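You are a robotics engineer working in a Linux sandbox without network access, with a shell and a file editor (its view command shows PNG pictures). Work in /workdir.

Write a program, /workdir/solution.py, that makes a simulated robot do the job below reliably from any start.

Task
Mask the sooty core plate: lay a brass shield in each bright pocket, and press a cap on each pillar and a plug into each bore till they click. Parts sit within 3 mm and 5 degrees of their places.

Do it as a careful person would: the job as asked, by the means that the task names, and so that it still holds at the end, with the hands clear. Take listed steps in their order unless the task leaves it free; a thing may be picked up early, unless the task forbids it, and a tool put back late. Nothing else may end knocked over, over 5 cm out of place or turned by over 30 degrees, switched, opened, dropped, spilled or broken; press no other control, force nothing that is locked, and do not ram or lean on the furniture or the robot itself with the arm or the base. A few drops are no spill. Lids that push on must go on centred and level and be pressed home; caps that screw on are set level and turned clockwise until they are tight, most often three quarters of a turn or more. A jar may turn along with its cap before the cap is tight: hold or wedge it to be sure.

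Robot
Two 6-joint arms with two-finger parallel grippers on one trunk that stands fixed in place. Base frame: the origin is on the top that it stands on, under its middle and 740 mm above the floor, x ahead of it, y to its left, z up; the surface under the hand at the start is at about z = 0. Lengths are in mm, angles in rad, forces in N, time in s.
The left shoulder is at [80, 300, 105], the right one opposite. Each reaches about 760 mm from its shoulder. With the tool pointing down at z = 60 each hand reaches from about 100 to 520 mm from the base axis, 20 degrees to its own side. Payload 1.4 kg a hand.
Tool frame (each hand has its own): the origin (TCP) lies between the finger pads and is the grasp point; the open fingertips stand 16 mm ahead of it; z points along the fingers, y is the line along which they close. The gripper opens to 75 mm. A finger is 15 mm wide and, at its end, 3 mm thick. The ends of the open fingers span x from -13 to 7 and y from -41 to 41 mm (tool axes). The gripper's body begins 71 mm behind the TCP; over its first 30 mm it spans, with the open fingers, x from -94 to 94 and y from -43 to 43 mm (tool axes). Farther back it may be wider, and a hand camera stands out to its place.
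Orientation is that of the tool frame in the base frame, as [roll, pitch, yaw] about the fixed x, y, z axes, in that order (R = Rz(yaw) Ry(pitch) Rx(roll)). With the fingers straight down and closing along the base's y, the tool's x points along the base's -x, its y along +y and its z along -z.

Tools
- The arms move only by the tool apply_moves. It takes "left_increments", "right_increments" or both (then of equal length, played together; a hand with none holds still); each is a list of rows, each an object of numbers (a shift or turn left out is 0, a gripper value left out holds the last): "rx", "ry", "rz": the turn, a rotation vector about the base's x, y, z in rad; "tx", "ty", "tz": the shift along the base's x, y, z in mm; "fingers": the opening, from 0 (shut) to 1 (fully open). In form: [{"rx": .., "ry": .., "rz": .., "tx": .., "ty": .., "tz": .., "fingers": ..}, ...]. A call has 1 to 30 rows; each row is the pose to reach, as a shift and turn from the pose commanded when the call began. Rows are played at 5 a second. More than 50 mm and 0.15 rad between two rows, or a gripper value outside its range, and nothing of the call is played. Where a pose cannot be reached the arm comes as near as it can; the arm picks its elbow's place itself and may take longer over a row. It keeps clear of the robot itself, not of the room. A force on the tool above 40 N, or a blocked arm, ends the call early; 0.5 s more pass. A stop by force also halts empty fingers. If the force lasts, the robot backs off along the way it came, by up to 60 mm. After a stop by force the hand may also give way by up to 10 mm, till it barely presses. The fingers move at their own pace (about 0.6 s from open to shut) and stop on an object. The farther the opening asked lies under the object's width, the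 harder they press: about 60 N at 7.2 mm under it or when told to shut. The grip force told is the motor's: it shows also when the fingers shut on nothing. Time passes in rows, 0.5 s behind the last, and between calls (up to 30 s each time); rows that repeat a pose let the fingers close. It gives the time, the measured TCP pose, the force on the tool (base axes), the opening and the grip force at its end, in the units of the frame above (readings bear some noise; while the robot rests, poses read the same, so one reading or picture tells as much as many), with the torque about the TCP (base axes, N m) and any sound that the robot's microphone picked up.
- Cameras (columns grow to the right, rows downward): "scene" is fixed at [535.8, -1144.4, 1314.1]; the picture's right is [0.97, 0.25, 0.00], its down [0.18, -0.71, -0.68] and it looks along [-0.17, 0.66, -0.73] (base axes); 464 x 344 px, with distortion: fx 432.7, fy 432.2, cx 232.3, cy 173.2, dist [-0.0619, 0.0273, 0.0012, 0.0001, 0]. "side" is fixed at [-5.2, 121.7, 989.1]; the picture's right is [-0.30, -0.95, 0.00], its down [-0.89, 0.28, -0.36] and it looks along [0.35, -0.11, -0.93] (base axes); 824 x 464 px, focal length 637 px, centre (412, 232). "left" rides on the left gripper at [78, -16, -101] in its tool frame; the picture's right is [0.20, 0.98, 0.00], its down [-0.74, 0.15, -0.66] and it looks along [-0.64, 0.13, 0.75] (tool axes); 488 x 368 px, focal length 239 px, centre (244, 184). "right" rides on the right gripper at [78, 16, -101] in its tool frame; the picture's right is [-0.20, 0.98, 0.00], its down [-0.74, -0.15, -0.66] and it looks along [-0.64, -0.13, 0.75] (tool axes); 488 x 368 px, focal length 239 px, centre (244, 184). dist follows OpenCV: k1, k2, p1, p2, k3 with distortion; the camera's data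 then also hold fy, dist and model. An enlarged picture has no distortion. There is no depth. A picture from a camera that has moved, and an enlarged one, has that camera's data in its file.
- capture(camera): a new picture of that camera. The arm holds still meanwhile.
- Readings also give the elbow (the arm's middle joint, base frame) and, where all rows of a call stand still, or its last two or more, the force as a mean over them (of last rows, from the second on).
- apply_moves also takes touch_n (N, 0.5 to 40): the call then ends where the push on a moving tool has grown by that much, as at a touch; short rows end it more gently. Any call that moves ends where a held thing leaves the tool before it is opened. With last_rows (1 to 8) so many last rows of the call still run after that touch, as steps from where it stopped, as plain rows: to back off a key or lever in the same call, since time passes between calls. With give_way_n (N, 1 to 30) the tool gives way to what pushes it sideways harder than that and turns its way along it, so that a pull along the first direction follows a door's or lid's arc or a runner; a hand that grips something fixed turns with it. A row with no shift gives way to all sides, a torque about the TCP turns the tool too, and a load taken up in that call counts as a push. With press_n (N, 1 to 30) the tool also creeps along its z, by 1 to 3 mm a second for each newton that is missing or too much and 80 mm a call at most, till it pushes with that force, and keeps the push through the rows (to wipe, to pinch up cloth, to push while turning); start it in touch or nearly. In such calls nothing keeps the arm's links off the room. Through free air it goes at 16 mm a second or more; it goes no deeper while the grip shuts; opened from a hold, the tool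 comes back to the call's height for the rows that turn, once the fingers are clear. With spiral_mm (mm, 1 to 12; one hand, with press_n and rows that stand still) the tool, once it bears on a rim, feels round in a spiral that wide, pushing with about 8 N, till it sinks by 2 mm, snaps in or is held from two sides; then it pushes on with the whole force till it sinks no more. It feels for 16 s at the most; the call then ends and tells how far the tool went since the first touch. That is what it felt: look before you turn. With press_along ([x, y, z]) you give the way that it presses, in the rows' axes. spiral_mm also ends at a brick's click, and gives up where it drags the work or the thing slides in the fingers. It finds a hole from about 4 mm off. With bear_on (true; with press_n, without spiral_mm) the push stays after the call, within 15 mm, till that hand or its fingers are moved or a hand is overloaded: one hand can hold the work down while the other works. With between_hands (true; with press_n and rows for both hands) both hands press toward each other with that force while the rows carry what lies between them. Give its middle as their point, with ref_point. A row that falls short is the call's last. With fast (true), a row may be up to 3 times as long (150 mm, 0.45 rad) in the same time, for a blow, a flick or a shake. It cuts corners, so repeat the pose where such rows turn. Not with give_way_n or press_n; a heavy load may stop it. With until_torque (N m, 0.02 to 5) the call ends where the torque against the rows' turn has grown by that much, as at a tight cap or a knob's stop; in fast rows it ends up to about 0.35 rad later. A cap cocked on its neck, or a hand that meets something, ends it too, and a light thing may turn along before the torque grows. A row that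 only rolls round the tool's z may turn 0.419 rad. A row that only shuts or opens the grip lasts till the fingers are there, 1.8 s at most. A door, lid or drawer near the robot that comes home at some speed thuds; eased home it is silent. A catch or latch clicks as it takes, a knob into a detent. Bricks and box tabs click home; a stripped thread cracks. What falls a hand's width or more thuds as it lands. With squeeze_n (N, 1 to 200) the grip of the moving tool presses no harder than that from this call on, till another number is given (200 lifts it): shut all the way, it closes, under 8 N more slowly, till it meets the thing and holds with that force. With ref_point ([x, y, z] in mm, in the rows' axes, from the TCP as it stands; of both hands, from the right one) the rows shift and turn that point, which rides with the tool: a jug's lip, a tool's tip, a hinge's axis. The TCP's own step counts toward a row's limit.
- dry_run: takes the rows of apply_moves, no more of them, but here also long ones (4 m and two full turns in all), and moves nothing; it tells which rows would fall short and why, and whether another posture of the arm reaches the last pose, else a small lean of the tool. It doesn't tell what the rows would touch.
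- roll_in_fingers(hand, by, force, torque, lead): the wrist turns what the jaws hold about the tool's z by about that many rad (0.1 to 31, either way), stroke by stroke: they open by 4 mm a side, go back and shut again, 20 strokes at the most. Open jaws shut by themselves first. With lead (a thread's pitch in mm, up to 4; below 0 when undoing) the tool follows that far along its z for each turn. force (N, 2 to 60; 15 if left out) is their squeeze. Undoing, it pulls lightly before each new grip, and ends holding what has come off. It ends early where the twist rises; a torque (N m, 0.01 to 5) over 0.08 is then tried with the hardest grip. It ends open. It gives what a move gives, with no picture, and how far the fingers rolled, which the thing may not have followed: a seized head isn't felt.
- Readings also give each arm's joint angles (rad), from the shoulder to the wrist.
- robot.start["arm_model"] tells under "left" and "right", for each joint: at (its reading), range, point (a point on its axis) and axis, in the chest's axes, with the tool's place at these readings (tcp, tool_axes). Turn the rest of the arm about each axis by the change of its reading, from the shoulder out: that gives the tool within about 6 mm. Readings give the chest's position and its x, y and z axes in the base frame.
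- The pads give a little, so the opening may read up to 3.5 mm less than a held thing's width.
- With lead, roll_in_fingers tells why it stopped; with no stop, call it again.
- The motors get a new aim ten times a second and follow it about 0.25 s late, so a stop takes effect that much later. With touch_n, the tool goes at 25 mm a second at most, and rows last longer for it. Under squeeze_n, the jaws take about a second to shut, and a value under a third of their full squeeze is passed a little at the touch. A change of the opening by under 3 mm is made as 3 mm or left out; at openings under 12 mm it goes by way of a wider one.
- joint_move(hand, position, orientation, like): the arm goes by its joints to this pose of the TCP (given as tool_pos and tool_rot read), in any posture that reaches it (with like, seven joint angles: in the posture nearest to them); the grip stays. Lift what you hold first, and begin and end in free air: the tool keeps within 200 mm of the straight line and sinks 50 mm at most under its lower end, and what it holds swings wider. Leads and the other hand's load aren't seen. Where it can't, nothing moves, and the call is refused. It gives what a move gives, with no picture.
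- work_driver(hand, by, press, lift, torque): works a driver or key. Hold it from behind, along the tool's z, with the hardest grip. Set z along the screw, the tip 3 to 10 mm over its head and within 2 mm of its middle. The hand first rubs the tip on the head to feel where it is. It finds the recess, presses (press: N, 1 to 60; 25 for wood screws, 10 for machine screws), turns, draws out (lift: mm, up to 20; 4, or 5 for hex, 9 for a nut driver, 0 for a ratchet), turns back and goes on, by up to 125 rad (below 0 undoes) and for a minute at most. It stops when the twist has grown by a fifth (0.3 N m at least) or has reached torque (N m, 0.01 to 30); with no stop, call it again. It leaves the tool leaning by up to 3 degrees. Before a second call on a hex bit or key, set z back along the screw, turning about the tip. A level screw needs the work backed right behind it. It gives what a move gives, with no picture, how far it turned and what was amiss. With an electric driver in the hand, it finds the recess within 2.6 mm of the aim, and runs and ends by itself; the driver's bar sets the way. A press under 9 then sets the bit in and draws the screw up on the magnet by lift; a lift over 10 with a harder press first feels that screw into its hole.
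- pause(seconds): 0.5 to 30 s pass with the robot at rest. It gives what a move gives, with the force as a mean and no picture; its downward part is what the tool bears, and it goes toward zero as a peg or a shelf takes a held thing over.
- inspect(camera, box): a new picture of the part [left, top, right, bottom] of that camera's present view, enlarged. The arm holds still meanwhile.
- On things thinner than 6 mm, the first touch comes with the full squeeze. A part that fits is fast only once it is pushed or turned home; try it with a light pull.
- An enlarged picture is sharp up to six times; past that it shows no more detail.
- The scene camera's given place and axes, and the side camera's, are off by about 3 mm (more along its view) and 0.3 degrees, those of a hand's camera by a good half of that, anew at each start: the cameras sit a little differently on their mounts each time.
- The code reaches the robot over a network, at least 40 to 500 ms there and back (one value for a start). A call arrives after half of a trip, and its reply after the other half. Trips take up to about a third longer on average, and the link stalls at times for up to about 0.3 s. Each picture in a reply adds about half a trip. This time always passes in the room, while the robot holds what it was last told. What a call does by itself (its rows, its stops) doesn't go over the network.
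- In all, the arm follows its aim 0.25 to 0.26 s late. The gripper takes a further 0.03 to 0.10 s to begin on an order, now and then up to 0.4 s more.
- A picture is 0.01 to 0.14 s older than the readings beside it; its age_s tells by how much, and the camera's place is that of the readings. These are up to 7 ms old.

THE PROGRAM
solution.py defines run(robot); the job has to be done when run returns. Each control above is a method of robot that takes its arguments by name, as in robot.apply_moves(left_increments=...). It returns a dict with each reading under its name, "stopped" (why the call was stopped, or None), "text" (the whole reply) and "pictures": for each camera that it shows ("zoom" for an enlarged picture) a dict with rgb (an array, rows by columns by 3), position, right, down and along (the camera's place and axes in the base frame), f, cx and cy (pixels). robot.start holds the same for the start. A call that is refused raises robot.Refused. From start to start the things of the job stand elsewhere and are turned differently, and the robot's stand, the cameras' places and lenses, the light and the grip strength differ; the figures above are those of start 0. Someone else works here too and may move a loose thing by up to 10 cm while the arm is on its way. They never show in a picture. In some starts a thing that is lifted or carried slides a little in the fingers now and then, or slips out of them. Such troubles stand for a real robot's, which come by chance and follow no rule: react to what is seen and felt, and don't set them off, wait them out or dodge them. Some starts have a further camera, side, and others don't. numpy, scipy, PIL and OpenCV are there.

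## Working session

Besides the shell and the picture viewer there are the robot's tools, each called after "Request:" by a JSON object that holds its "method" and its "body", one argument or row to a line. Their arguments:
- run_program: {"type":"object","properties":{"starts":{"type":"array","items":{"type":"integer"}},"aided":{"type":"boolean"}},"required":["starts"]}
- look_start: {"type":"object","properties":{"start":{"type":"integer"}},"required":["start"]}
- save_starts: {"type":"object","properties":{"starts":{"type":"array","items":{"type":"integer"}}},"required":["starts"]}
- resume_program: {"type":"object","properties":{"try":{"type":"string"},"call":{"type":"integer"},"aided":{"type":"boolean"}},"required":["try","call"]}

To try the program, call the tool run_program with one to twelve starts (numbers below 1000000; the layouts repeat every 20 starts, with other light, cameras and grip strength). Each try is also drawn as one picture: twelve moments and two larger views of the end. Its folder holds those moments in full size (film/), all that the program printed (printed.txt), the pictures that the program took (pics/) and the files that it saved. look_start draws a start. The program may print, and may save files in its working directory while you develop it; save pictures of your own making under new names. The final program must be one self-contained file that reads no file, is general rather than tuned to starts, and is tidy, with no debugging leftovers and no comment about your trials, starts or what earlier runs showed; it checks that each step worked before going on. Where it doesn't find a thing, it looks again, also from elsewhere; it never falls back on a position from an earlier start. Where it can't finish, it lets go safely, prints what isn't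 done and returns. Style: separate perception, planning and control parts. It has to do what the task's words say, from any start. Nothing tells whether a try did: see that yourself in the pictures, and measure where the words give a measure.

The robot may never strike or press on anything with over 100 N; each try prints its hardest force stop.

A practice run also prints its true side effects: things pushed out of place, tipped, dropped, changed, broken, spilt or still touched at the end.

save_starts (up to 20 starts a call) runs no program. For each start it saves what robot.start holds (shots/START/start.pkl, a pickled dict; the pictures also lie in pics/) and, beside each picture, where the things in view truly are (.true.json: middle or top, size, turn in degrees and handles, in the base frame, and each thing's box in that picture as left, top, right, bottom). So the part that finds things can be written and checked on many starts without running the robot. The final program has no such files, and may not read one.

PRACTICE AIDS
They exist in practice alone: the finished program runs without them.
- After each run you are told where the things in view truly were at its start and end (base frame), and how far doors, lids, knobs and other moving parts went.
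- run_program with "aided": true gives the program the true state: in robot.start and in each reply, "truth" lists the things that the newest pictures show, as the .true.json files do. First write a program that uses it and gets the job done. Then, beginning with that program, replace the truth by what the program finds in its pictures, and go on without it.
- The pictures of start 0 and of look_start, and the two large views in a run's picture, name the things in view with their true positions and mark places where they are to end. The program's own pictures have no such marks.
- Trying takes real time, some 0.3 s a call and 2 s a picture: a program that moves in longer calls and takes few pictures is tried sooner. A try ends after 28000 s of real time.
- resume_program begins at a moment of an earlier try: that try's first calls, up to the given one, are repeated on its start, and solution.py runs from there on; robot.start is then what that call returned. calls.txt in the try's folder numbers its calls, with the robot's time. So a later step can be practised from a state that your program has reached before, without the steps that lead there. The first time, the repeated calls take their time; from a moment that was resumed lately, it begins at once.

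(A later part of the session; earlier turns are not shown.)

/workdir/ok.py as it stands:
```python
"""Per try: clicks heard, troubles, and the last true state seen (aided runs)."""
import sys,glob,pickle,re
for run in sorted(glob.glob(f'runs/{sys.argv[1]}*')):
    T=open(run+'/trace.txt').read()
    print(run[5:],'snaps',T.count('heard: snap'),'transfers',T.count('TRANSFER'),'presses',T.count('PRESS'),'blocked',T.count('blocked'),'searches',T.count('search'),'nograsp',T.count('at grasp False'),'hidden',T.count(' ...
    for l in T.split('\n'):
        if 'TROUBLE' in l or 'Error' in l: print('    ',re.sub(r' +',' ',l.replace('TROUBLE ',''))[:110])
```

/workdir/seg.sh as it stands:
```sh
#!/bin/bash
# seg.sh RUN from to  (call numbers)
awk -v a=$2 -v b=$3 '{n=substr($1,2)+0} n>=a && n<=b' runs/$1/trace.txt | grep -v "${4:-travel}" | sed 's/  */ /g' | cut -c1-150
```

Request:
{"method": "run_program", "body": {
  "starts": [100,117,137,104,108,109,112,113,114,118,121,130],
  "aided": false
}}

```text
start 100: the program ran to its end; ended at 917 s after 570 calls; force stops 0; side effects: none; picture: runs/024_start100/film.png
truly, at the start (base frame, mm): oblong shield middle [420.0, -321.0, 25.0], turned 122.0 degrees; round shield middle [277.0, 240.0, 25.0], turned -65.0 degrees; pillar cap middle [433.0, 209.0, 24.0], turned -169.0 degrees; pillar cap middle [496.0, 55.0, 24.0], turned -74.0 degrees; pillar cap middle [397.0, 282.0, 24.0], turned 2.0 degrees; wide pillar cap middle [352.0, 123.0, 29.0], turned -102.0 degrees; large bore plug middle [281.0, -165.0, 27.0], turned -93.0 degrees; large bore plug middle [286.0, 137.0, 27.0], turned -38.0 degrees; small bore plug middle [332.0, -162.0, 22.0], turned 89.0 degrees; small bore plug middle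 [361.0, -303.0, 22.0], turned 136.0 degrees; blue t-shirt middle [343.0, -521.0, 46.0], its own corners (two of the hem, then the upper outer ends) [[386.0, -423.0, 2.0], [367.0, -455.0, 2.0], [303.0, -424.0, 31.0], [317.0, -425.0, 4.0]], the middle of its top edge [322.0, -580.0, 79.0], 12% lying open; sooty core plate middle [372.0, -20.0, 39.0], turned -90.0 degrees; blue kit board middle [372.0, -20.0, 11.0], turned -90.0 degrees
truly, at the end (base frame, mm): oblong shield middle [373.0, 8.0, 45.0], turned -90.0 degrees; round shield middle [372.0, -48.0, 42.0], turned 120.0 degrees; pillar cap middle [324.0, -100.0, 54.0], turned 143.0 degrees; pillar cap middle [420.0, 60.0, 54.0], turned 62.0 degrees; pillar cap middle [324.0, 60.0, 54.0], turned 50.0 degrees; wide pillar cap middle [420.0, -100.0, 54.0], turned -160.0 degrees; large bore plug middle [372.0, -100.0, 37.0], turned -56.0 degrees; large bore plug middle [372.0, 60.0, 37.0], turned -33.0 degrees; small bore plug middle [322.0, -20.0, 37.0], turned 164.0 degrees; small bore plug middle [422.0, -20.0, 37.0], turned -97.0 degrees; blue t-shirt middle [343.0, -521.0, 46.0], its own corners (two of the hem, then the upper outer ends) [[386.0, -423.0, 2.0], [367.0, -455.0, 2.0], [303.0, -424.0, 31.0], [317.0, -425.0, 4.0]], the middle of its top edge [322.0, -580.0, 79.0], 12% lying open; folded blue t-shirt middle [381.0, -799.0, 29.0], turned -89.0 degrees; folded blue t-shirt middle [398.0, -794.0, 9.0], turned -91.0 degrees
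All ten parts are seated.
cpu 56

start 117: the program ran to its end; ended at 841 s after 582 calls; force stops 0; side effects: none; picture: runs/024_start117/film.png
truly, at the start (base frame, mm): oblong shield middle [339.0, -324.0, 25.0], turned -72.0 degrees; round shield middle [436.0, 276.0, 25.0], turned 11.0 degrees; pillar cap middle [224.0, 195.0, 24.0], turned -84.0 degrees; pillar cap middle [468.0, -105.0, 17.0], turned 22.0 degrees; pillar cap middle [432.0, 186.0, 24.0], turned -48.0 degrees; wide pillar cap middle [358.0, 158.0, 29.0], turned -76.0 degrees; large bore plug middle [215.0, -137.0, 27.0], turned -103.0 degrees; large bore plug middle [332.0, 253.0, 27.0], turned 156.0 degrees; small bore plug middle [447.0, 48.0, 22.0], turned 122.0 degrees; small bore plug middle [225.0, -277.0, 22.0], turned -42.0 degrees; blue t-shirt middle [293.0, -521.0, 46.0], its own corners (two of the hem, then the upper outer ends) [[336.0, -423.0, 2.0], [317.0, -455.0, 2.0], [253.0, -424.0, 31.0], [267.0, -425.0, 4.0]], the middle of its top edge [272.0, -580.0, 79.0], 12% lying open; sooty core plate middle [322.0, -20.0, 39.0], turned -90.0 degrees; blue kit board middle [322.0, -20.0, 11.0], turned -90.0 degrees
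truly, at the end (base frame, mm): oblong shield middle [322.0, 8.0, 42.0], turned -90.0 degrees; round shield middle [322.0, -48.0, 42.0], turned 150.0 degrees; pillar cap middle [274.0, 60.0, 54.0], turned 101.0 degrees; pillar cap middle [274.0, -100.0, 54.0], turned -87.0 degrees; pillar cap middle [370.0, 60.0, 54.0], turned 150.0 degrees; wide pillar cap middle [370.0, -100.0, 54.0], turned -100.0 degrees; large bore plug middle [322.0, -100.0, 37.0], turned 101.0 degrees; large bore plug middle [322.0, 60.0, 37.0], turned -75.0 degrees; small bore plug middle [372.0, -20.0, 37.0], turned -162.0 degrees; small bore plug middle [272.0, -20.0, 37.0], turned 176.0 degrees; blue t-shirt middle [293.0, -521.0, 46.0], its own corners (two of the hem, then the upper outer ends) [[336.0, -423.0, 2.0], [317.0, -455.0, 2.0], [253.0, -424.0, 31.0], [267.0, -425.0, 4.0]], the middle of its top edge [272.0, -580.0, 79.0], 12% lying open; folded blue t-shirt middle [331.0, -799.0, 29.0], turned -89.0 degrees; folded blue t-shirt middle [348.0, -794.0, 9.0], turned -91.0 degrees
Setback: apply_moves stopped in row 5 (left hand): the held thing left the tool; the commanded pose is now the measured one
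Setback: the small plug is not where it was
All ten parts are seated.
cpu 64

start 137: the program ran to its end; ended at 758 s after 586 calls; force stops 0; side effects: none; picture: runs/024_start137/film.png
truly, at the start (base frame, mm): oblong shield middle [339.0, -324.0, 25.0], turned -72.0 degrees; round shield middle [436.0, 276.0, 25.0], turned 11.0 degrees; pillar cap middle [224.0, 195.0, 24.0], turned -84.0 degrees; pillar cap middle [468.0, -105.0, 17.0], turned 22.0 degrees; pillar cap middle [432.0, 186.0, 24.0], turned -48.0 degrees; wide pillar cap middle [358.0, 158.0, 29.0], turned -76.0 degrees; large bore plug middle [215.0, -137.0, 27.0], turned -103.0 degrees; large bore plug middle [332.0, 253.0, 27.0], turned 156.0 degrees; small bore plug middle [447.0, 48.0, 22.0], turned 122.0 degrees; small bore plug middle [225.0, -277.0, 22.0], turned -42.0 degrees; blue t-shirt middle [293.0, -521.0, 46.0], its own corners (two of the hem, then the upper outer ends) [[336.0, -423.0, 2.0], [317.0, -455.0, 2.0], [253.0, -424.0, 31.0], [267.0, -425.0, 4.0]], the middle of its top edge [272.0, -580.0, 79.0], 12% lying open; sooty core plate middle [322.0, -20.0, 39.0], turned -90.0 degrees; blue kit board middle [322.0, -20.0, 11.0], turned -90.0 degrees
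truly, at the end (base frame, mm): oblong shield middle [322.0, 8.0, 42.0], turned -90.0 degrees; round shield middle [322.0, -48.0, 42.0], turned 14.0 degrees; pillar cap middle [274.0, 60.0, 54.0], turned 97.0 degrees; pillar cap middle [274.0, -100.0, 54.0], turned -126.0 degrees; pillar cap middle [370.0, 60.0, 54.0], turned -17.0 degrees; wide pillar cap middle [370.0, -100.0, 54.0], turned -104.0 degrees; large bore plug middle [322.0, -100.0, 37.0], turned 100.0 degrees; large bore plug middle [322.0, 60.0, 37.0], turned 133.0 degrees; small bore plug middle [372.0, -20.0, 37.0], turned 154.0 degrees; small bore plug middle [272.0, -20.0, 37.0], turned -157.0 degrees; blue t-shirt middle [293.0, -521.0, 46.0], its own corners (two of the hem, then the upper outer ends) [[336.0, -423.0, 2.0], [317.0, -455.0, 2.0], [253.0, -424.0, 31.0], [267.0, -425.0, 4.0]], the middle of its top edge [272.0, -580.0, 79.0], 12% lying open; folded blue t-shirt middle [331.0, -799.0, 29.0], turned -89.0 degrees; folded blue t-shirt middle [348.0, -794.0, 9.0], turned -91.0 degrees
Setback: the small plug is not where it was
All ten parts are seated.
cpu 61

start 104: the program ran to its end; ended at 617 s after 516 calls; force stops 0; side effects: none; picture: runs/024_start104/film.png
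truly, at the start (base frame, mm): oblong shield middle [264.0, -259.0, 25.0], turned 96.0 degrees; round shield middle [158.0, 25.0, 25.0], turned -138.0 degrees; pillar cap middle [381.0, 242.0, 24.0], turned -19.0 degrees; pillar cap middle [383.0, -120.0, 24.0], turned 154.0 degrees; pillar cap middle [280.0, 199.0, 24.0], turned -77.0 degrees; wide pillar cap middle [225.0, 140.0, 29.0], turned -43.0 degrees; large bore plug middle [327.0, -249.0, 27.0], turned 164.0 degrees; large bore plug middle [264.0, 257.0, 27.0], turned 33.0 degrees; small bore plug middle [315.0, -164.0, 22.0], turned -101.0 degrees; small bore plug middle [202.0, -295.0, 27.0], turned -90.0 degrees; blue t-shirt middle [243.0, -521.0, 46.0], its own corners (two of the hem, then the upper outer ends) [[286.0, -423.0, 2.0], [267.0, -455.0, 2.0], [203.0, -424.0, 31.0], [217.0, -425.0, 4.0]], the middle of its top edge [222.0, -580.0, 79.0], 12% lying open; sooty core plate middle [272.0, -20.0, 39.0], turned -90.0 degrees; blue kit board middle [272.0, -20.0, 11.0], turned -90.0 degrees
truly, at the end (base frame, mm): oblong shield middle [272.0, 8.0, 42.0], turned 90.0 degrees; round shield middle [272.0, -48.0, 42.0], turned -93.0 degrees; pillar cap middle [320.0, 60.0, 54.0], turned 68.0 degrees; pillar cap middle [224.0, -100.0, 54.0], turned -66.0 degrees; pillar cap middle [224.0, 60.0, 54.0], turned 72.0 degrees; wide pillar cap middle [320.0, -100.0, 54.0], turned 114.0 degrees; large bore plug middle [272.0, -100.0, 37.0], turned -137.0 degrees; large bore plug middle [272.0, 60.0, 37.0], turned 158.0 degrees; small bore plug middle [222.0, -20.0, 37.0], turned -123.0 degrees; small bore plug middle [322.0, -20.0, 37.0], turned 26.0 degrees; blue t-shirt middle [243.0, -521.0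, 46.0], its own corners (two of the hem, then the upper outer ends) [[286.0, -423.0, 2.0], [267.0, -455.0, 2.0], [203.0, -424.0, 31.0], [217.0, -425.0, 4.0]], the middle of its top edge [222.0, -580.0, 79.0], 12% lying open; folded blue t-shirt middle [281.0, -799.0, 29.0], turned -89.0 degrees; folded blue t-shirt middle [298.0, -794.0, 9.0], turned -91.0 degrees
All ten parts are seated.
cpu 52

start 108: the program ran to its end; ended at 789 s after 569 calls; force stops 0; side effects: none; picture: runs/024_start108/film.png
truly, at the start (base frame, mm): oblong shield middle [262.0, -300.0, 25.0], turned 107.0 degrees; round shield middle [378.0, 285.0, 25.0], turned 162.0 degrees; pillar cap middle [490.0, 286.0, 24.0], turned -137.0 degrees; pillar cap middle [404.0, 118.0, 24.0], turned 170.0 degrees; pillar cap middle [449.0, 270.0, 24.0], turned 179.0 degrees; wide pillar cap middle [544.0, 159.0, 15.0], turned 97.0 degrees; large bore plug middle [468.0, -267.0, 27.0], turned -80.0 degrees; large bore plug middle [280.0, 241.0, 27.0], turned 28.0 degrees; small bore plug middle [531.0, -121.0, 10.0], turned -2.0 degrees; small bore plug middle [376.0, -296.0, 22.0], turned -57.0 degrees; blue t-shirt middle [343.0, -521.0, 46.0], its own corners (two of the hem, then the upper outer ends) [[386.0, -423.0, 2.0], [367.0, -455.0, 2.0], [303.0, -424.0, 31.0], [317.0, -425.0, 4.0]], the middle of its top edge [322.0, -580.0, 79.0], 12% lying open; sooty core plate middle [372.0, -20.0, 39.0], turned -90.0 degrees; blue kit board middle [372.0, -20.0, 11.0], turned -90.0 degrees
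truly, at the end (base frame, mm): oblong shield middle [372.0, 8.0, 42.0], turned -90.0 degrees; round shield middle [372.0, -49.0, 42.0], turned -149.0 degrees; pillar cap middle [420.0, 60.0, 54.0], turned -92.0 degrees; pillar cap middle [324.0, 60.0, 54.0], turned 47.0 degrees; pillar cap middle [324.0, -100.0, 54.0], turned -66.0 degrees; wide pillar cap middle [420.0, -100.0, 54.0], turned -174.0 degrees; large bore plug middle [372.0, -100.0, 37.0], turned -143.0 degrees; large bore plug middle [372.0, 60.0, 37.0], turned 6.0 degrees; small bore plug middle [322.0, -20.0, 37.0], turned 4.0 degrees; small bore plug middle [422.0, -20.0, 37.0], turned -116.0 degrees; blue t-shirt middle [343.0, -521.0, 46.0], its own corners (two of the hem, then the upper outer ends) [[386.0, -423.0, 2.0], [367.0, -455.0, 2.0], [303.0, -424.0, 31.0], [317.0, -425.0, 4.0]], the middle of its top edge [322.0, -580.0, 79.0], 12% lying open; folded blue t-shirt middle [381.0, -799.0, 29.0], turned -89.0 degrees; folded blue t-shirt middle [398.0, -794.0, 9.0], turned -91.0 degrees
Setback: the cap is not where it was
All ten parts are seated.
cpu 65

start 109: the program ran to its end; ended at 783 s after 539 calls; force stops 0; side effects: none; picture: runs/024_start109/film.png
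truly, at the start (base frame, mm): oblong shield middle [355.0, -232.0, 25.0], turned -43.0 degrees; round shield middle [409.0, 241.0, 25.0], turned -113.0 degrees; pillar cap middle [273.0, 66.0, 24.0], turned -3.0 degrees; pillar cap middle [429.0, -138.0, 24.0], turned -29.0 degrees; pillar cap middle [345.0, 288.0, 24.0], turned 40.0 degrees; wide pillar cap middle [490.0, 171.0, 29.0], turned -41.0 degrees; large bore plug middle [418.0, -193.0, 27.0], turned -70.0 degrees; large bore plug middle [274.0, 130.0, 27.0], turned -102.0 degrees; small bore plug middle [331.0, -176.0, 22.0], turned -15.0 degrees; small bore plug middle [283.0, -209.0, 22.0], turned 74.0 degrees; blue t-shirt middle [343.0, -471.0, 46.0], its own corners (two of the hem, then the upper outer ends) [[386.0, -373.0, 2.0], [367.0, -405.0, 2.0], [303.0, -374.0, 31.0], [317.0, -375.0, 4.0]], the middle of its top edge [322.0, -530.0, 79.0], 12% lying open; sooty core plate middle [372.0, 30.0, 39.0], turned -90.0 degrees; blue kit board middle [372.0, 30.0, 11.0], turned -90.0 degrees
truly, at the end (base frame, mm): oblong shield middle [372.0, 58.0, 42.0], turned 90.0 degrees; round shield middle [372.0, 1.0, 42.0], turned 33.0 degrees; pillar cap middle [324.0, 110.0, 54.0], turned 103.0 degrees; pillar cap middle [324.0, -50.0, 54.0], turned -92.0 degrees; pillar cap middle [420.0, 110.0, 54.0], turned 37.0 degrees; wide pillar cap middle [420.0, -50.0, 54.0], turned 53.0 degrees; large bore plug middle [372.0, -50.0, 38.0], turned 170.0 degrees; large bore plug middle [372.0, 110.0, 37.0], turned 50.0 degrees; small bore plug middle [322.0, 30.0, 37.0], turned 170.0 degrees; small bore plug middle [422.0, 30.0, 37.0], turned -120.0 degrees; blue t-shirt middle [343.0, -471.0, 46.0],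 its own corners (two of the hem, then the upper outer ends) [[386.0, -373.0, 2.0], [367.0, -405.0, 2.0], [303.0, -374.0, 31.0], [317.0, -375.0, 4.0]], the middle of its top edge [322.0, -530.0, 79.0], 12% lying open; folded blue t-shirt middle [381.0, -749.0, 29.0], turned -89.0 degrees; folded blue t-shirt middle [398.0, -744.0, 9.0], turned -91.0 degrees
Setback: apply_moves stopped in row 5 (right hand): the held thing left the tool; the commanded pose is now the measured one
All ten parts are seated.
cpu 56

start 112: the program ran to its end; ended at 761 s after 544 calls; force stops 0; side effects: none; picture: runs/024_start112/film.png
truly, at the start (base frame, mm): oblong shield middle [213.0, -103.0, 25.0], turned -4.0 degrees; round shield middle [432.0, 192.0, 25.0], turned -166.0 degrees; pillar cap middle [331.0, 220.0, 24.0], turned 1.0 degrees; pillar cap middle [439.0, -207.0, 24.0], turned 91.0 degrees; pillar cap middle [290.0, 153.0, 24.0], turned -7.0 degrees; wide pillar cap middle [406.0, 82.0, 29.0], turned 8.0 degrees; large bore plug middle [409.0, -313.0, 27.0], turned -165.0 degrees; large bore plug middle [216.0, 110.0, 27.0], turned -30.0 degrees; small bore plug middle [284.0, -247.0, 22.0], turned -7.0 degrees; small bore plug middle [239.0, -249.0, 22.0], turned -91.0 degrees; sooty core plate middle [322.0, -70.0, 39.0], turned -90.0 degrees; blue kit board middle [322.0, -70.0, 11.0], turned -90.0 degrees; blue t-shirt middle [293.0, -571.0, 46.0], its own corners (two of the hem, then the upper outer ends) [[336.0, -473.0, 2.0], [317.0, -505.0, 2.0], [253.0, -474.0, 31.0], [267.0, -475.0, 4.0]], the middle of its top edge [272.0, -630.0, 79.0], 12% lying open
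truly, at the end (base frame, mm): oblong shield middle [322.0, -42.0, 42.0], turned -89.0 degrees; round shield middle [322.0, -97.0, 42.0], turned 10.0 degrees; pillar cap middle [370.0, 10.0, 54.0], turned 59.0 degrees; pillar cap middle [274.0, -150.0, 54.0], turned -103.0 degrees; pillar cap middle [274.0, 10.0, 54.0], turned 53.0 degrees; wide pillar cap middle [370.0, -150.0, 54.0], turned -116.0 degrees; large bore plug middle [322.0, -150.0, 37.0], turned -57.0 degrees; large bore plug middle [322.0, 10.0, 37.0], turned -1.0 degrees; small bore plug middle [272.0, -70.0, 37.0], turned 145.0 degrees; small bore plug middle [372.0, -70.0, 37.0], turned 77.0 degrees; blue t-shirt middle [293.0, -571.0, 46.0], its own corners (two of the hem, then the upper outer ends) [[336.0, -473.0, 2.0], [317.0, -505.0, 2.0], [253.0, -474.0, 31.0], [267.0, -475.0, 4.0]], the middle of its top edge [272.0, -630.0, 79.0], 12% lying open; folded blue t-shirt middle [331.0, -849.0, 29.0], turned -89.0 degrees; folded blue t-shirt middle [348.0, -844.0, 9.0], turned -91.0 degrees; sooty core plate middle [322.0, -70.0, 39.0], turned -90.0 degrees; blue kit board middle [322.0, -70.0, 11.0], turned -90.0 degrees
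Setback: apply_moves stopped in row 5 (right hand): the held thing left the tool; the commanded pose is now the measured one
Setback: the oblong shield is not where it was
All ten parts are seated.
cpu 63

start 113: the program ran to its end; ended at 803 s after 631 calls; force stops 0; side effects: none; picture: runs/024_start113/film.png
truly, at the start (base frame, mm): oblong shield middle [264.0, -194.0, 25.0], turned -87.0 degrees; round shield middle [274.0, 136.0, 25.0], turned 37.0 degrees; pillar cap middle [447.0, 164.0, 24.0], turned 154.0 degrees; pillar cap middle [487.0, -108.0, 24.0], turned 90.0 degrees; pillar cap middle [361.0, 221.0, 24.0], turned -137.0 degrees; wide pillar cap middle [539.0, -28.0, 15.0], turned 86.0 degrees; large bore plug middle [409.0, -323.0, 27.0], turned -18.0 degrees; large bore plug middle [339.0, 156.0, 27.0], turned -147.0 degrees; small bore plug middle [456.0, -282.0, 22.0], turned -16.0 degrees; small bore plug middle [303.0, -261.0, 22.0], turned -110.0 degrees; sooty core plate middle [372.0, -70.0, 39.0], turned -90.0 degrees; blue kit board middle [372.0, -70.0, 11.0], turned -90.0 degrees; blue t-shirt middle [343.0, -571.0, 46.0], its own corners (two of the hem, then the upper outer ends) [[386.0, -473.0, 2.0], [367.0, -505.0, 2.0], [303.0, -474.0, 31.0], [317.0, -475.0, 4.0]], the middle of its top edge [322.0, -630.0, 79.0], 12% lying open
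truly, at the end (base frame, mm): oblong shield middle [372.0, -42.0, 42.0], turned -90.0 degrees; round shield middle [373.0, -98.0, 42.0], turned -170.0 degrees; pillar cap middle [420.0, 10.0, 54.0], turned 85.0 degrees; pillar cap middle [324.0, -150.0, 54.0], turned 139.0 degrees; pillar cap middle [324.0, 10.0, 54.0], turned 92.0 degrees; wide pillar cap middle [420.0, -150.0, 54.0], turned -114.0 degrees; large bore plug middle [372.0, -150.0, 37.0], turned 56.0 degrees; large bore plug middle [372.0, 10.0, 37.0], turned -146.0 degrees; small bore plug middle [322.0, -70.0, 37.0], turned 152.0 degrees; small bore plug middle [422.0, -70.0, 37.0], turned -177.0 degrees; blue t-shirt middle [343.0, -571.0, 46.0], its own corners (two of the hem, then the upper outer ends) [[386.0, -473.0, 2.0], [367.0, -505.0, 2.0], [303.0, -474.0, 31.0], [317.0, -475.0, 4.0]], the middle of its top edge [322.0, -630.0, 79.0], 12% lying open; folded blue t-shirt middle [381.0, -849.0, 29.0], turned -89.0 degrees; folded blue t-shirt middle [398.0, -844.0, 9.0], turned -91.0 degrees; sooty core plate middle [372.0, -70.0, 39.0], turned -90.0 degrees
Setback: apply_moves stopped in row 5 (right hand): the held thing left the tool; the commanded pose is now the measured one
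All ten parts are seated.
cpu 66

start 114: the program ran to its end; ended at 694 s after 563 calls; force stops 0; side effects: none; picture: runs/024_start114/film.png
truly, at the start (base frame, mm): oblong shield middle [268.0, -150.0, 25.0], turned -167.0 degrees; round shield middle [326.0, 193.0, 25.0], turned 116.0 degrees; pillar cap middle [468.0, 266.0, 24.0], turned -42.0 degrees; pillar cap middle [482.0, -110.0, 24.0], turned 6.0 degrees; pillar cap middle [258.0, 2.0, 24.0], turned 35.0 degrees; wide pillar cap middle [386.0, 150.0, 29.0], turned 159.0 degrees; large bore plug middle [431.0, -283.0, 27.0], turned -32.0 degrees; large bore plug middle [377.0, 266.0, 27.0], turned 37.0 degrees; small bore plug middle [404.0, -181.0, 22.0], turned -120.0 degrees; small bore plug middle [255.0, -202.0, 22.0], turned 24.0 degrees; blue t-shirt middle [343.0, -521.0, 46.0], its own corners (two of the hem, then the upper outer ends) [[386.0, -423.0, 2.0], [367.0, -455.0, 2.0], [303.0, -424.0, 31.0], [317.0, -425.0, 4.0]], the middle of its top edge [322.0, -580.0, 79.0], 12% lying open; sooty core plate middle [372.0, -20.0, 39.0], turned -90.0 degrees; blue kit board middle [372.0, -20.0, 11.0], turned -90.0 degrees
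truly, at the end (base frame, mm): oblong shield middle [372.0, 8.0, 42.0], turned 91.0 degrees; round shield middle [372.0, -47.0, 42.0], turned 83.0 degrees; pillar cap middle [324.0, -100.0, 54.0], turned 121.0 degrees; pillar cap middle [324.0, 60.0, 54.0], turned 92.0 degrees; pillar cap middle [420.0, 60.0, 54.0], turned 77.0 degrees; wide pillar cap middle [420.0, -100.0, 54.0], turned 113.0 degrees; large bore plug middle [372.0, -100.0, 37.0], turned -6.0 degrees; large bore plug middle [372.0, 60.0, 37.0], turned 16.0 degrees; small bore plug middle [422.0, -20.0, 37.0], turned -90.0 degrees; small bore plug middle [322.0, -20.0, 37.0], turned 139.0 degrees; blue t-shirt middle [343.0, -521.0, 46.0], its own corners (two of the hem, then the upper outer ends) [[386.0, -423.0, 2.0], [367.0, -455.0, 2.0], [303.0, -424.0, 31.0], [317.0, -425.0, 4.0]], the middle of its top edge [322.0, -580.0, 79.0], 12% lying open; folded blue t-shirt middle [381.0, -799.0, 29.0], turned -89.0 degrees; folded blue t-shirt middle [398.0, -794.0, 9.0], turned -91.0 degrees
Setback: apply_moves stopped in row 6 (left hand): the held thing left the tool; the commanded pose is now the measured one
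Setback: apply_moves stopped in row 5 (right hand): the held thing left the tool; the commanded pose is now the measured one
All ten parts are seated.
cpu 60

start 118: the program ran to its end; ended at 682 s after 566 calls; force stops 0; side effects: none; picture: runs/024_start118/film.png
truly, at the start (base frame, mm): oblong shield middle [295.0, -407.0, 25.0], turned -115.0 degrees; round shield middle [209.0, 46.0, 25.0], turned -32.0 degrees; pillar cap middle [309.0, 99.0, 24.0], turned 160.0 degrees; pillar cap middle [479.0, -25.0, 17.0], turned 24.0 degrees; pillar cap middle [344.0, 166.0, 24.0], turned -174.0 degrees; wide pillar cap middle [484.0, -214.0, 15.0], turned 89.0 degrees; large bore plug middle [221.0, -316.0, 27.0], turned -86.0 degrees; large bore plug middle [426.0, 151.0, 27.0], turned -90.0 degrees; small bore plug middle [431.0, -273.0, 22.0], turned 11.0 degrees; small bore plug middle [370.0, -355.0, 22.0], turned 75.0 degrees; sooty core plate middle [322.0, -120.0, 39.0], turned -90.0 degrees; blue kit board middle [322.0, -120.0, 11.0], turned -90.0 degrees; blue t-shirt middle [293.0, -621.0, 46.0], its own corners (two of the hem, then the upper outer ends) [[336.0, -523.0, 2.0], [317.0, -555.0, 2.0], [253.0, -524.0, 31.0], [267.0, -525.0, 4.0]], the middle of its top edge [272.0, -680.0, 79.0], 12% lying open
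truly, at the end (base frame, mm): oblong shield middle [322.0, -92.0, 42.0], turned -90.0 degrees; round shield middle [322.0, -148.0, 42.0], turned 7.0 degrees; pillar cap middle [274.0, -40.0, 54.0], turned 47.0 degrees; pillar cap middle [370.0, -40.0, 54.0], turned -44.0 degrees; pillar cap middle [274.0, -200.0, 54.0], turned 146.0 degrees; wide pillar cap middle [370.0, -200.0, 54.0], turned 152.0 degrees; large bore plug middle [322.0, -200.0, 37.0], turned -5.0 degrees; large bore plug middle [322.0, -40.0, 37.0], turned 37.0 degrees; small bore plug middle [272.0, -120.0, 37.0], turned -168.0 degrees; small bore plug middle [372.0, -120.0, 37.0], turned -148.0 degrees; blue t-shirt middle [293.0, -621.0, 46.0], its own corners (two of the hem, then the upper outer ends) [[336.0, -523.0, 2.0], [317.0, -555.0, 2.0], [253.0, -524.0, 31.0], [267.0, -525.0, 4.0]], the middle of its top edge [272.0, -680.0, 79.0], 12% lying open; sooty core plate middle [322.0, -120.0, 39.0], turned -90.0 degrees; blue kit board middle [322.0, -120.0, 11.0], turned -90.0 degrees
All ten parts are seated.
cpu 60

start 121: the program ran to its end; ended at 762 s after 547 calls; force stops 0; side effects: none; picture: runs/024_start121/film.png
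truly, at the start (base frame, mm): oblong shield middle [256.0, -218.0, 25.0], turned -175.0 degrees; round shield middle [365.0, 201.0, 25.0], turned -112.0 degrees; pillar cap middle [427.0, 223.0, 24.0], turned -63.0 degrees; pillar cap middle [520.0, -106.0, 17.0], turned -2.0 degrees; pillar cap middle [278.0, 175.0, 24.0], turned 99.0 degrees; wide pillar cap middle [495.0, -30.0, 29.0], turned -112.0 degrees; large bore plug middle [469.0, -260.0, 27.0], turned -151.0 degrees; large bore plug middle [361.0, 288.0, 27.0], turned -18.0 degrees; small bore plug middle [484.0, 44.0, 22.0], turned 167.0 degrees; small bore plug middle [268.0, -93.0, 22.0], turned -79.0 degrees; blue t-shirt middle [343.0, -521.0, 46.0], its own corners (two of the hem, then the upper outer ends) [[386.0, -423.0, 2.0], [367.0, -455.0, 2.0], [303.0, -424.0, 31.0], [317.0, -425.0, 4.0]], the middle of its top edge [322.0, -580.0, 79.0], 12% lying open; sooty core plate middle [372.0, -20.0, 39.0], turned -90.0 degrees; blue kit board middle [372.0, -20.0, 11.0], turned -90.0 degrees
truly, at the end (base frame, mm): oblong shield middle [372.0, 8.0, 42.0], turned 90.0 degrees; round shield middle [372.0, -48.0, 42.0], turned -62.0 degrees; pillar cap middle [420.0, 60.0, 54.0], turned -102.0 degrees; pillar cap middle [324.0, 60.0, 54.0], turned 50.0 degrees; pillar cap middle [324.0, -100.0, 54.0], turned 138.0 degrees; wide pillar cap middle [420.0, -100.0, 54.0], turned -142.0 degrees; large bore plug middle [372.0, -100.0, 37.0], turned -47.0 degrees; large bore plug middle [372.0, 60.0, 37.0], turned -34.0 degrees; small bore plug middle [422.0, -20.0, 37.0], turned 57.0 degrees; small bore plug middle [322.0, -20.0, 37.0], turned -138.0 degrees; blue t-shirt middle [343.0, -521.0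, 46.0], its own corners (two of the hem, then the upper outer ends) [[386.0, -423.0, 2.0], [367.0, -455.0, 2.0], [303.0, -424.0, 31.0], [317.0, -425.0, 4.0]], the middle of its top edge [322.0, -580.0, 79.0], 12% lying open; folded blue t-shirt middle [381.0, -799.0, 29.0], turned -89.0 degrees; folded blue t-shirt middle [398.0, -794.0, 9.0], turned -91.0 degrees
Setback: the cap is not where it was
All ten parts are seated.
cpu 61

start 130: the program ran to its end; ended at 868 s after 557 calls; force stops 0; side effects: none; picture: runs/024_start130/film.png
truly, at the start (base frame, mm): oblong shield middle [296.0, -183.0, 25.0], turned -54.0 degrees; round shield middle [470.0, 265.0, 25.0], turned -172.0 degrees; pillar cap middle [378.0, 266.0, 24.0], turned 111.0 degrees; pillar cap middle [419.0, -181.0, 24.0], turned 19.0 degrees; pillar cap middle [269.0, 163.0, 24.0], turned -85.0 degrees; wide pillar cap middle [538.0, 81.0, 15.0], turned 95.0 degrees; large bore plug middle [402.0, -266.0, 27.0], turned 112.0 degrees; large bore plug middle [284.0, 265.0, 27.0], turned 115.0 degrees; small bore plug middle [481.0, -20.0, 22.0], turned -4.0 degrees; small bore plug middle [357.0, -286.0, 22.0], turned -153.0 degrees; blue t-shirt middle [343.0, -521.0, 46.0], its own corners (two of the hem, then the upper outer ends) [[386.0, -423.0, 2.0], [367.0, -455.0, 2.0], [303.0, -424.0, 31.0], [317.0, -425.0, 4.0]], the middle of its top edge [322.0, -580.0, 79.0], 12% lying open; sooty core plate middle [372.0, -20.0, 39.0], turned -90.0 degrees; blue kit board middle [372.0, -20.0, 11.0], turned -90.0 degrees
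truly, at the end (base frame, mm): oblong shield middle [372.0, 8.0, 42.0], turned -90.0 degrees; round shield middle [372.0, -48.0, 42.0], turned 152.0 degrees; pillar cap middle [420.0, 60.0, 54.0], turned 88.0 degrees; pillar cap middle [324.0, -100.0, 54.0], turned 162.0 degrees; pillar cap middle [324.0, 60.0, 54.0], turned 87.0 degrees; wide pillar cap middle [420.0, -100.0, 54.0], turned 145.0 degrees; large bore plug middle [372.0, -100.0, 37.0], turned 114.0 degrees; large bore plug middle [372.0, 60.0, 37.0], turned 55.0 degrees; small bore plug middle [322.0, -20.0, 37.0], turned 152.0 degrees; small bore plug middle [422.0, -20.0, 37.0], turned -153.0 degrees; blue t-shirt middle [343.0, -521.0, 46.0], its own corners (two of the hem, then the upper outer ends) [[386.0, -423.0, 2.0], [367.0, -455.0, 2.0], [303.0, -424.0, 31.0], [317.0, -425.0, 4.0]], the middle of its top edge [322.0, -580.0, 79.0], 12% lying open; folded blue t-shirt middle [381.0, -799.0, 29.0], turned -89.0 degrees; folded blue t-shirt middle [398.0, -794.0, 9.0], turned -91.0 degrees
Setback: the cap does not show in the fingers as it should
All ten parts are seated.
cpu 58
```

```bash
cd /workdir && python ok.py 024; grep -n "oblong" runs/024_start100/trace.txt | cut -c1-120; a=$(grep "TRANSFER oblong" runs/024_start100/trace.txt | head -1 | sed 's/\[\([0-9]*\).*/\1/'); ./seg.sh 024_start100 $a $((a+50))
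```

```text
024_start100 snaps 8 transfers 12 presses 8 blocked 0 searches 0 nograsp 0 hidden 0
024_start104 snaps 8 transfers 11 presses 8 blocked 1 searches 0 nograsp 0 hidden 0
024_start108 snaps 8 transfers 14 presses 8 blocked 0 searches 2 nograsp 0 hidden 0
     [242 p116 t336] the cap is not where it was
024_start109 snaps 8 transfers 11 presses 8 blocked 0 searches 0 nograsp 0 hidden 0
     [91 p47 t125] apply_moves stopped in row 5 (right hand): the held thing left the tool; the commanded pose is n
024_start112 snaps 8 transfers 14 presses 8 blocked 0 searches 0 nograsp 0 hidden 0
     [82 p44 t118] apply_moves stopped in row 5 (right hand): the held thing left the tool; the commanded pose is n
     [90 p48 t130] the oblong shield is not where it was
024_start113 snaps 8 transfers 15 presses 8 blocked 3 searches 0 nograsp 0 hidden 0
     [140 p69 t184] apply_moves stopped in row 5 (right hand): the held thing left the tool; the commanded pose is 
024_start114 snaps 8 transfers 14 presses 8 blocked 1 searches 1 nograsp 0 hidden 0
     [52 p32 t69] apply_moves stopped in row 6 (left hand): the held thing left the tool; the commanded pose is now
     [310 p131 t383] apply_moves stopped in row 5 (right hand): the held thing left the tool; the commanded pose is
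024_start117 snaps 8 transfers 15 presses 8 blocked 1 searches 0 nograsp 0 hidden 0
     [178 p82 t245] apply_moves stopped in row 5 (left hand): the held thing left the tool; the commanded pose is n
     [503 p211 t716] the small plug is not where it was
024_start118 snaps 8 transfers 13 presses 8 blocked 2 searches 0 nograsp 0 hidden 0
024_start121 snaps 8 transfers 13 presses 8 blocked 0 searches 1 nograsp 0 hidden 0
     [162 p82 t215] the cap is not where it was
024_start130 snaps 8 transfers 13 presses 8 blocked 0 searches 0 nograsp 0 hidden 0
     [242 p113 t382] the cap does not show in the fingers as it should
024_start137 snaps 8 transfers 14 presses 8 blocked 0 searches 1 nograsp 0 hidden 0
     [490 p207 t620] the small plug is not where it was
4:[6 p4 t4] identify oblong shield [  47.99 -301.17   26.82] 1.07 True
70:[82 p43 t130] TRANSFER oblong shield right 2.33 from [  50.23 -304.69   24.5 ] 0.00 lean 0.00 -0.00 to [ 0. 28. 30.] 
74:[87 p45 t145] again oblong shield [-1.8   0.9   1.81] 0.34
119:[167 p69 t247] again oblong shield [-0.72 -2.18 -0.88] 1.80
[82 p43 t130] again round shield [ 0.29 -0.74 2.72] 2.55
[82 p43 t130] fit 0.81 0.98
[82 p43 t130] settled [ -0.16 -27.72 29.99] 0.01 0.67
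[82 p43 t130] TRANSFER oblong shield right 2.33 from [ 50.23 -304.69 24.5 ] 0.00 lean 0.00 -0.00 to [ 0. 28. 30.] [ 0.87 27.5 58. ] 
[86 p44 t145] look right 0.93 48.17 [ 0.37 2.35 -1.12]
[87 p45 t145] again oblong shield [-1.8 0.9 1.81] 0.34
[87 p45 t145] fit 0.80 0.91
[87 p45 t145] settled [ 49.61 -304.06 12. ] 0.00 0.98
[89 p45 t151] at grasp [ 0.89 -0.32 0.17 -0. -0.01 -0. ]
[90 p45 t152] shut 13.20 27.90
[91 p46 t152] look right 0.95 40.89 [ 0.26 -0.18 -0.93]
[92 p47 t152] load [-0.61 -0.04 0.01] [ 0.37 0. -0.82] gap 13.20
[92 p47 t152] fit 0.98 0.93
[94 p48 t156] look right 0.93 51.86 [ 0.17 -0.17 -0.43]
[95 p49 t156] load [-0. 0.03 0.06] [-0. -0. 0.09] gap 13.00
[95 p49 t156] fit 0.96 0.92
[99 p51 t167] look right 0.75 219.34 [ 0.03 -0.12 -0.29]
[100 p52 t167] load [-0. 0.03 0.42] [-0. -0. 0.13] gap 13.00
[100 p52 t167] fit 0.98 0.98
[100 p52 t167] over seat [-1.53 -1.8 10.11] 1.21
[108 p54 t177] look right 0.77 222.98 [0.11 0.07 0.08]
[109 p55 t177] load [-0. -0.02 0.05] [ 0. 0. -0.21] gap 13.00
[109 p55 t177] fit 0.96 0.98
[109 p55 t177] over seat [-0.14 0.28 8. ] 0.24
[110 p55 t180] entered [-0.63 0.23 3.78] 0.38 [ 0.8 -0.2 0.1]
[111 p55 t182] sunk [-0.47 -0.17 3.96] 0.83 [3.1 3.3 3. ]
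[122 p57 t194] look right 0.76 211.18 [ 0.57 0.41 -0.67]
[123 p58 t194] load [ 0. 0. -0.11] [ 0. 0. -0.21] gap 13.00
[123 p58 t194] fit 0.96 0.98
[123 p58 t194] over seat [0.23 1.32 6.71] 0.11
[130 p60 t202] look right 0.76 220.21 [-0.02 -0.26 0.17]
[131 p61 t202] load [ 0. 0.04 -0.03] [ 0. 0. -0.11] gap 13.00
[131 p61 t202] fit 0.98 0.97
[131 p61 t202] over seat [-1.31 -0.4 9.3 ] 0.09
[132 p61 t205] entered [-0.39 1.16 3.46] 0.16 [-2.7 -2.9 0.6]
```

```bash
cd /workdir && ls && wc -l src/* && ./seg.sh 024_start100 132 170
```

```text
__pycache__
ba.py
build.sh
cal_test.py
colstat.py
cv.py
dev.py
devtail.py
dims.py
e.py
e1.py
ed.py
en1.py
err.py
err2.py
ex_flip.py
explore_head.py
final.py
final_v1.py
frfit.py
frplot.py
head.py
hi1.py
hi2.py
hi3.py
kin0.py
kin1.py
knock.py
layouts.txt
ld1.py
ld2.py
ld3.py
loc0.py
loc1.pkl
loc1.py
loc_test.py
loc_test2.py
lv1.py
mont.py
ok.py
ortho.py
part_test.py
pics
pl1.py
pl2.py
plan_test.py
pr1.py
pv.py
rect.py
replay.py
runs
seg.sh
sh1.py
sh2.py
sh3.py
sh4.py
shots
solution.py
src
src_v1
src_v2
src_v3
start0
stiff.py
t_one.py
t_ratio.py
t_reach.py
t_stand.py
tr.sh
tt.py
v
x
    11 src/00_head.py
   143 src/10_geometry.py
    78 src/20_shapes.py
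   139 src/25_kinds.py
   138 src/30_edges.py
   108 src/40_fixture.py
   331 src/45_parts.py
   213 src/47_scene.py
   118 src/50_calibration.py
   117 src/60_space.py
   128 src/62_grasps.py
   179 src/65_routes.py
   202 src/70_arm.py
   209 src/80_work.py
   264 src/85_skills.py
   168 src/90_job.py
  2546 total
[132 p61 t205] entered [-0.39 1.16 3.46] 0.16 [-2.7 -2.9 0.6]
[133 p61 t207] sunk [-0.05 0.94 3.22] 0.46 [2.2 1.7 1.7]
[144 p63 t219] look right 0.77 212.73 [0.1 0.4 0.3]
[145 p64 t219] load [ 0. 0.01 -0.05] [ 0. 0. -0.23] gap 13.00
[145 p64 t219] fit 0.98 0.98
[145 p64 t219] over seat [ 0.66 -0.02 7.77] 0.11
[146 p64 t222] entered [ 0.96 -0.28 3.78] 0.26 [-0.1 -1.4 1.8]
[147 p64 t224] sunk [ 0.71 -0.01 4.08] 0.53 [2.6 2.6 3. ]
[159 p66 t237] look right 0.76 211.46 [0.1 0.23 0.03]
[160 p67 t237] load [-0. 0. 0.03] [ 0. 0. -0.58] gap 13.00
[160 p67 t237] fit 0.98 0.98
[160 p67 t237] over seat [-0.37 -0.36 7.44] 0.31
[161 p67 t241] entered [-0.19 -0.01 3.14] 0.23 [-3.9 -4.7 -0.9]
[162 p67 t242] sunk [1.16 1.07 2.25] 0.72 [0.8 1.5 4.9]
[166 p68 t247] look right 0.76 173.14 [ 0.75 -0.17 0.72]
[167 p69 t247] again oblong shield [-0.72 -2.18 -0.88] 1.80
[167 p69 t247] fit 0.53 0.90
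[167 p69 t247] settled [ 0.16 27.25 31.96] 1.80 0.53
[167 p69 t247] TRANSFER wide cap right 2.61 from [-19.3 142.8 28.62] 0.00 lean 25.00 25.00 to [ 48. -80. 37.1] [ 42.87 -80. 83.74] 
[169 p70 t255] look right 0.77 154.45 [ 0.17 -0.37 -0.3 ]
[170 p71 t255] again wide cap [-0.36 0.67 -0.35] 0.62
[170 p71 t255] fit 0.70 0.90
[170 p71 t255] settled [-19.91 143.16 12. ] 0.00 0.70
```

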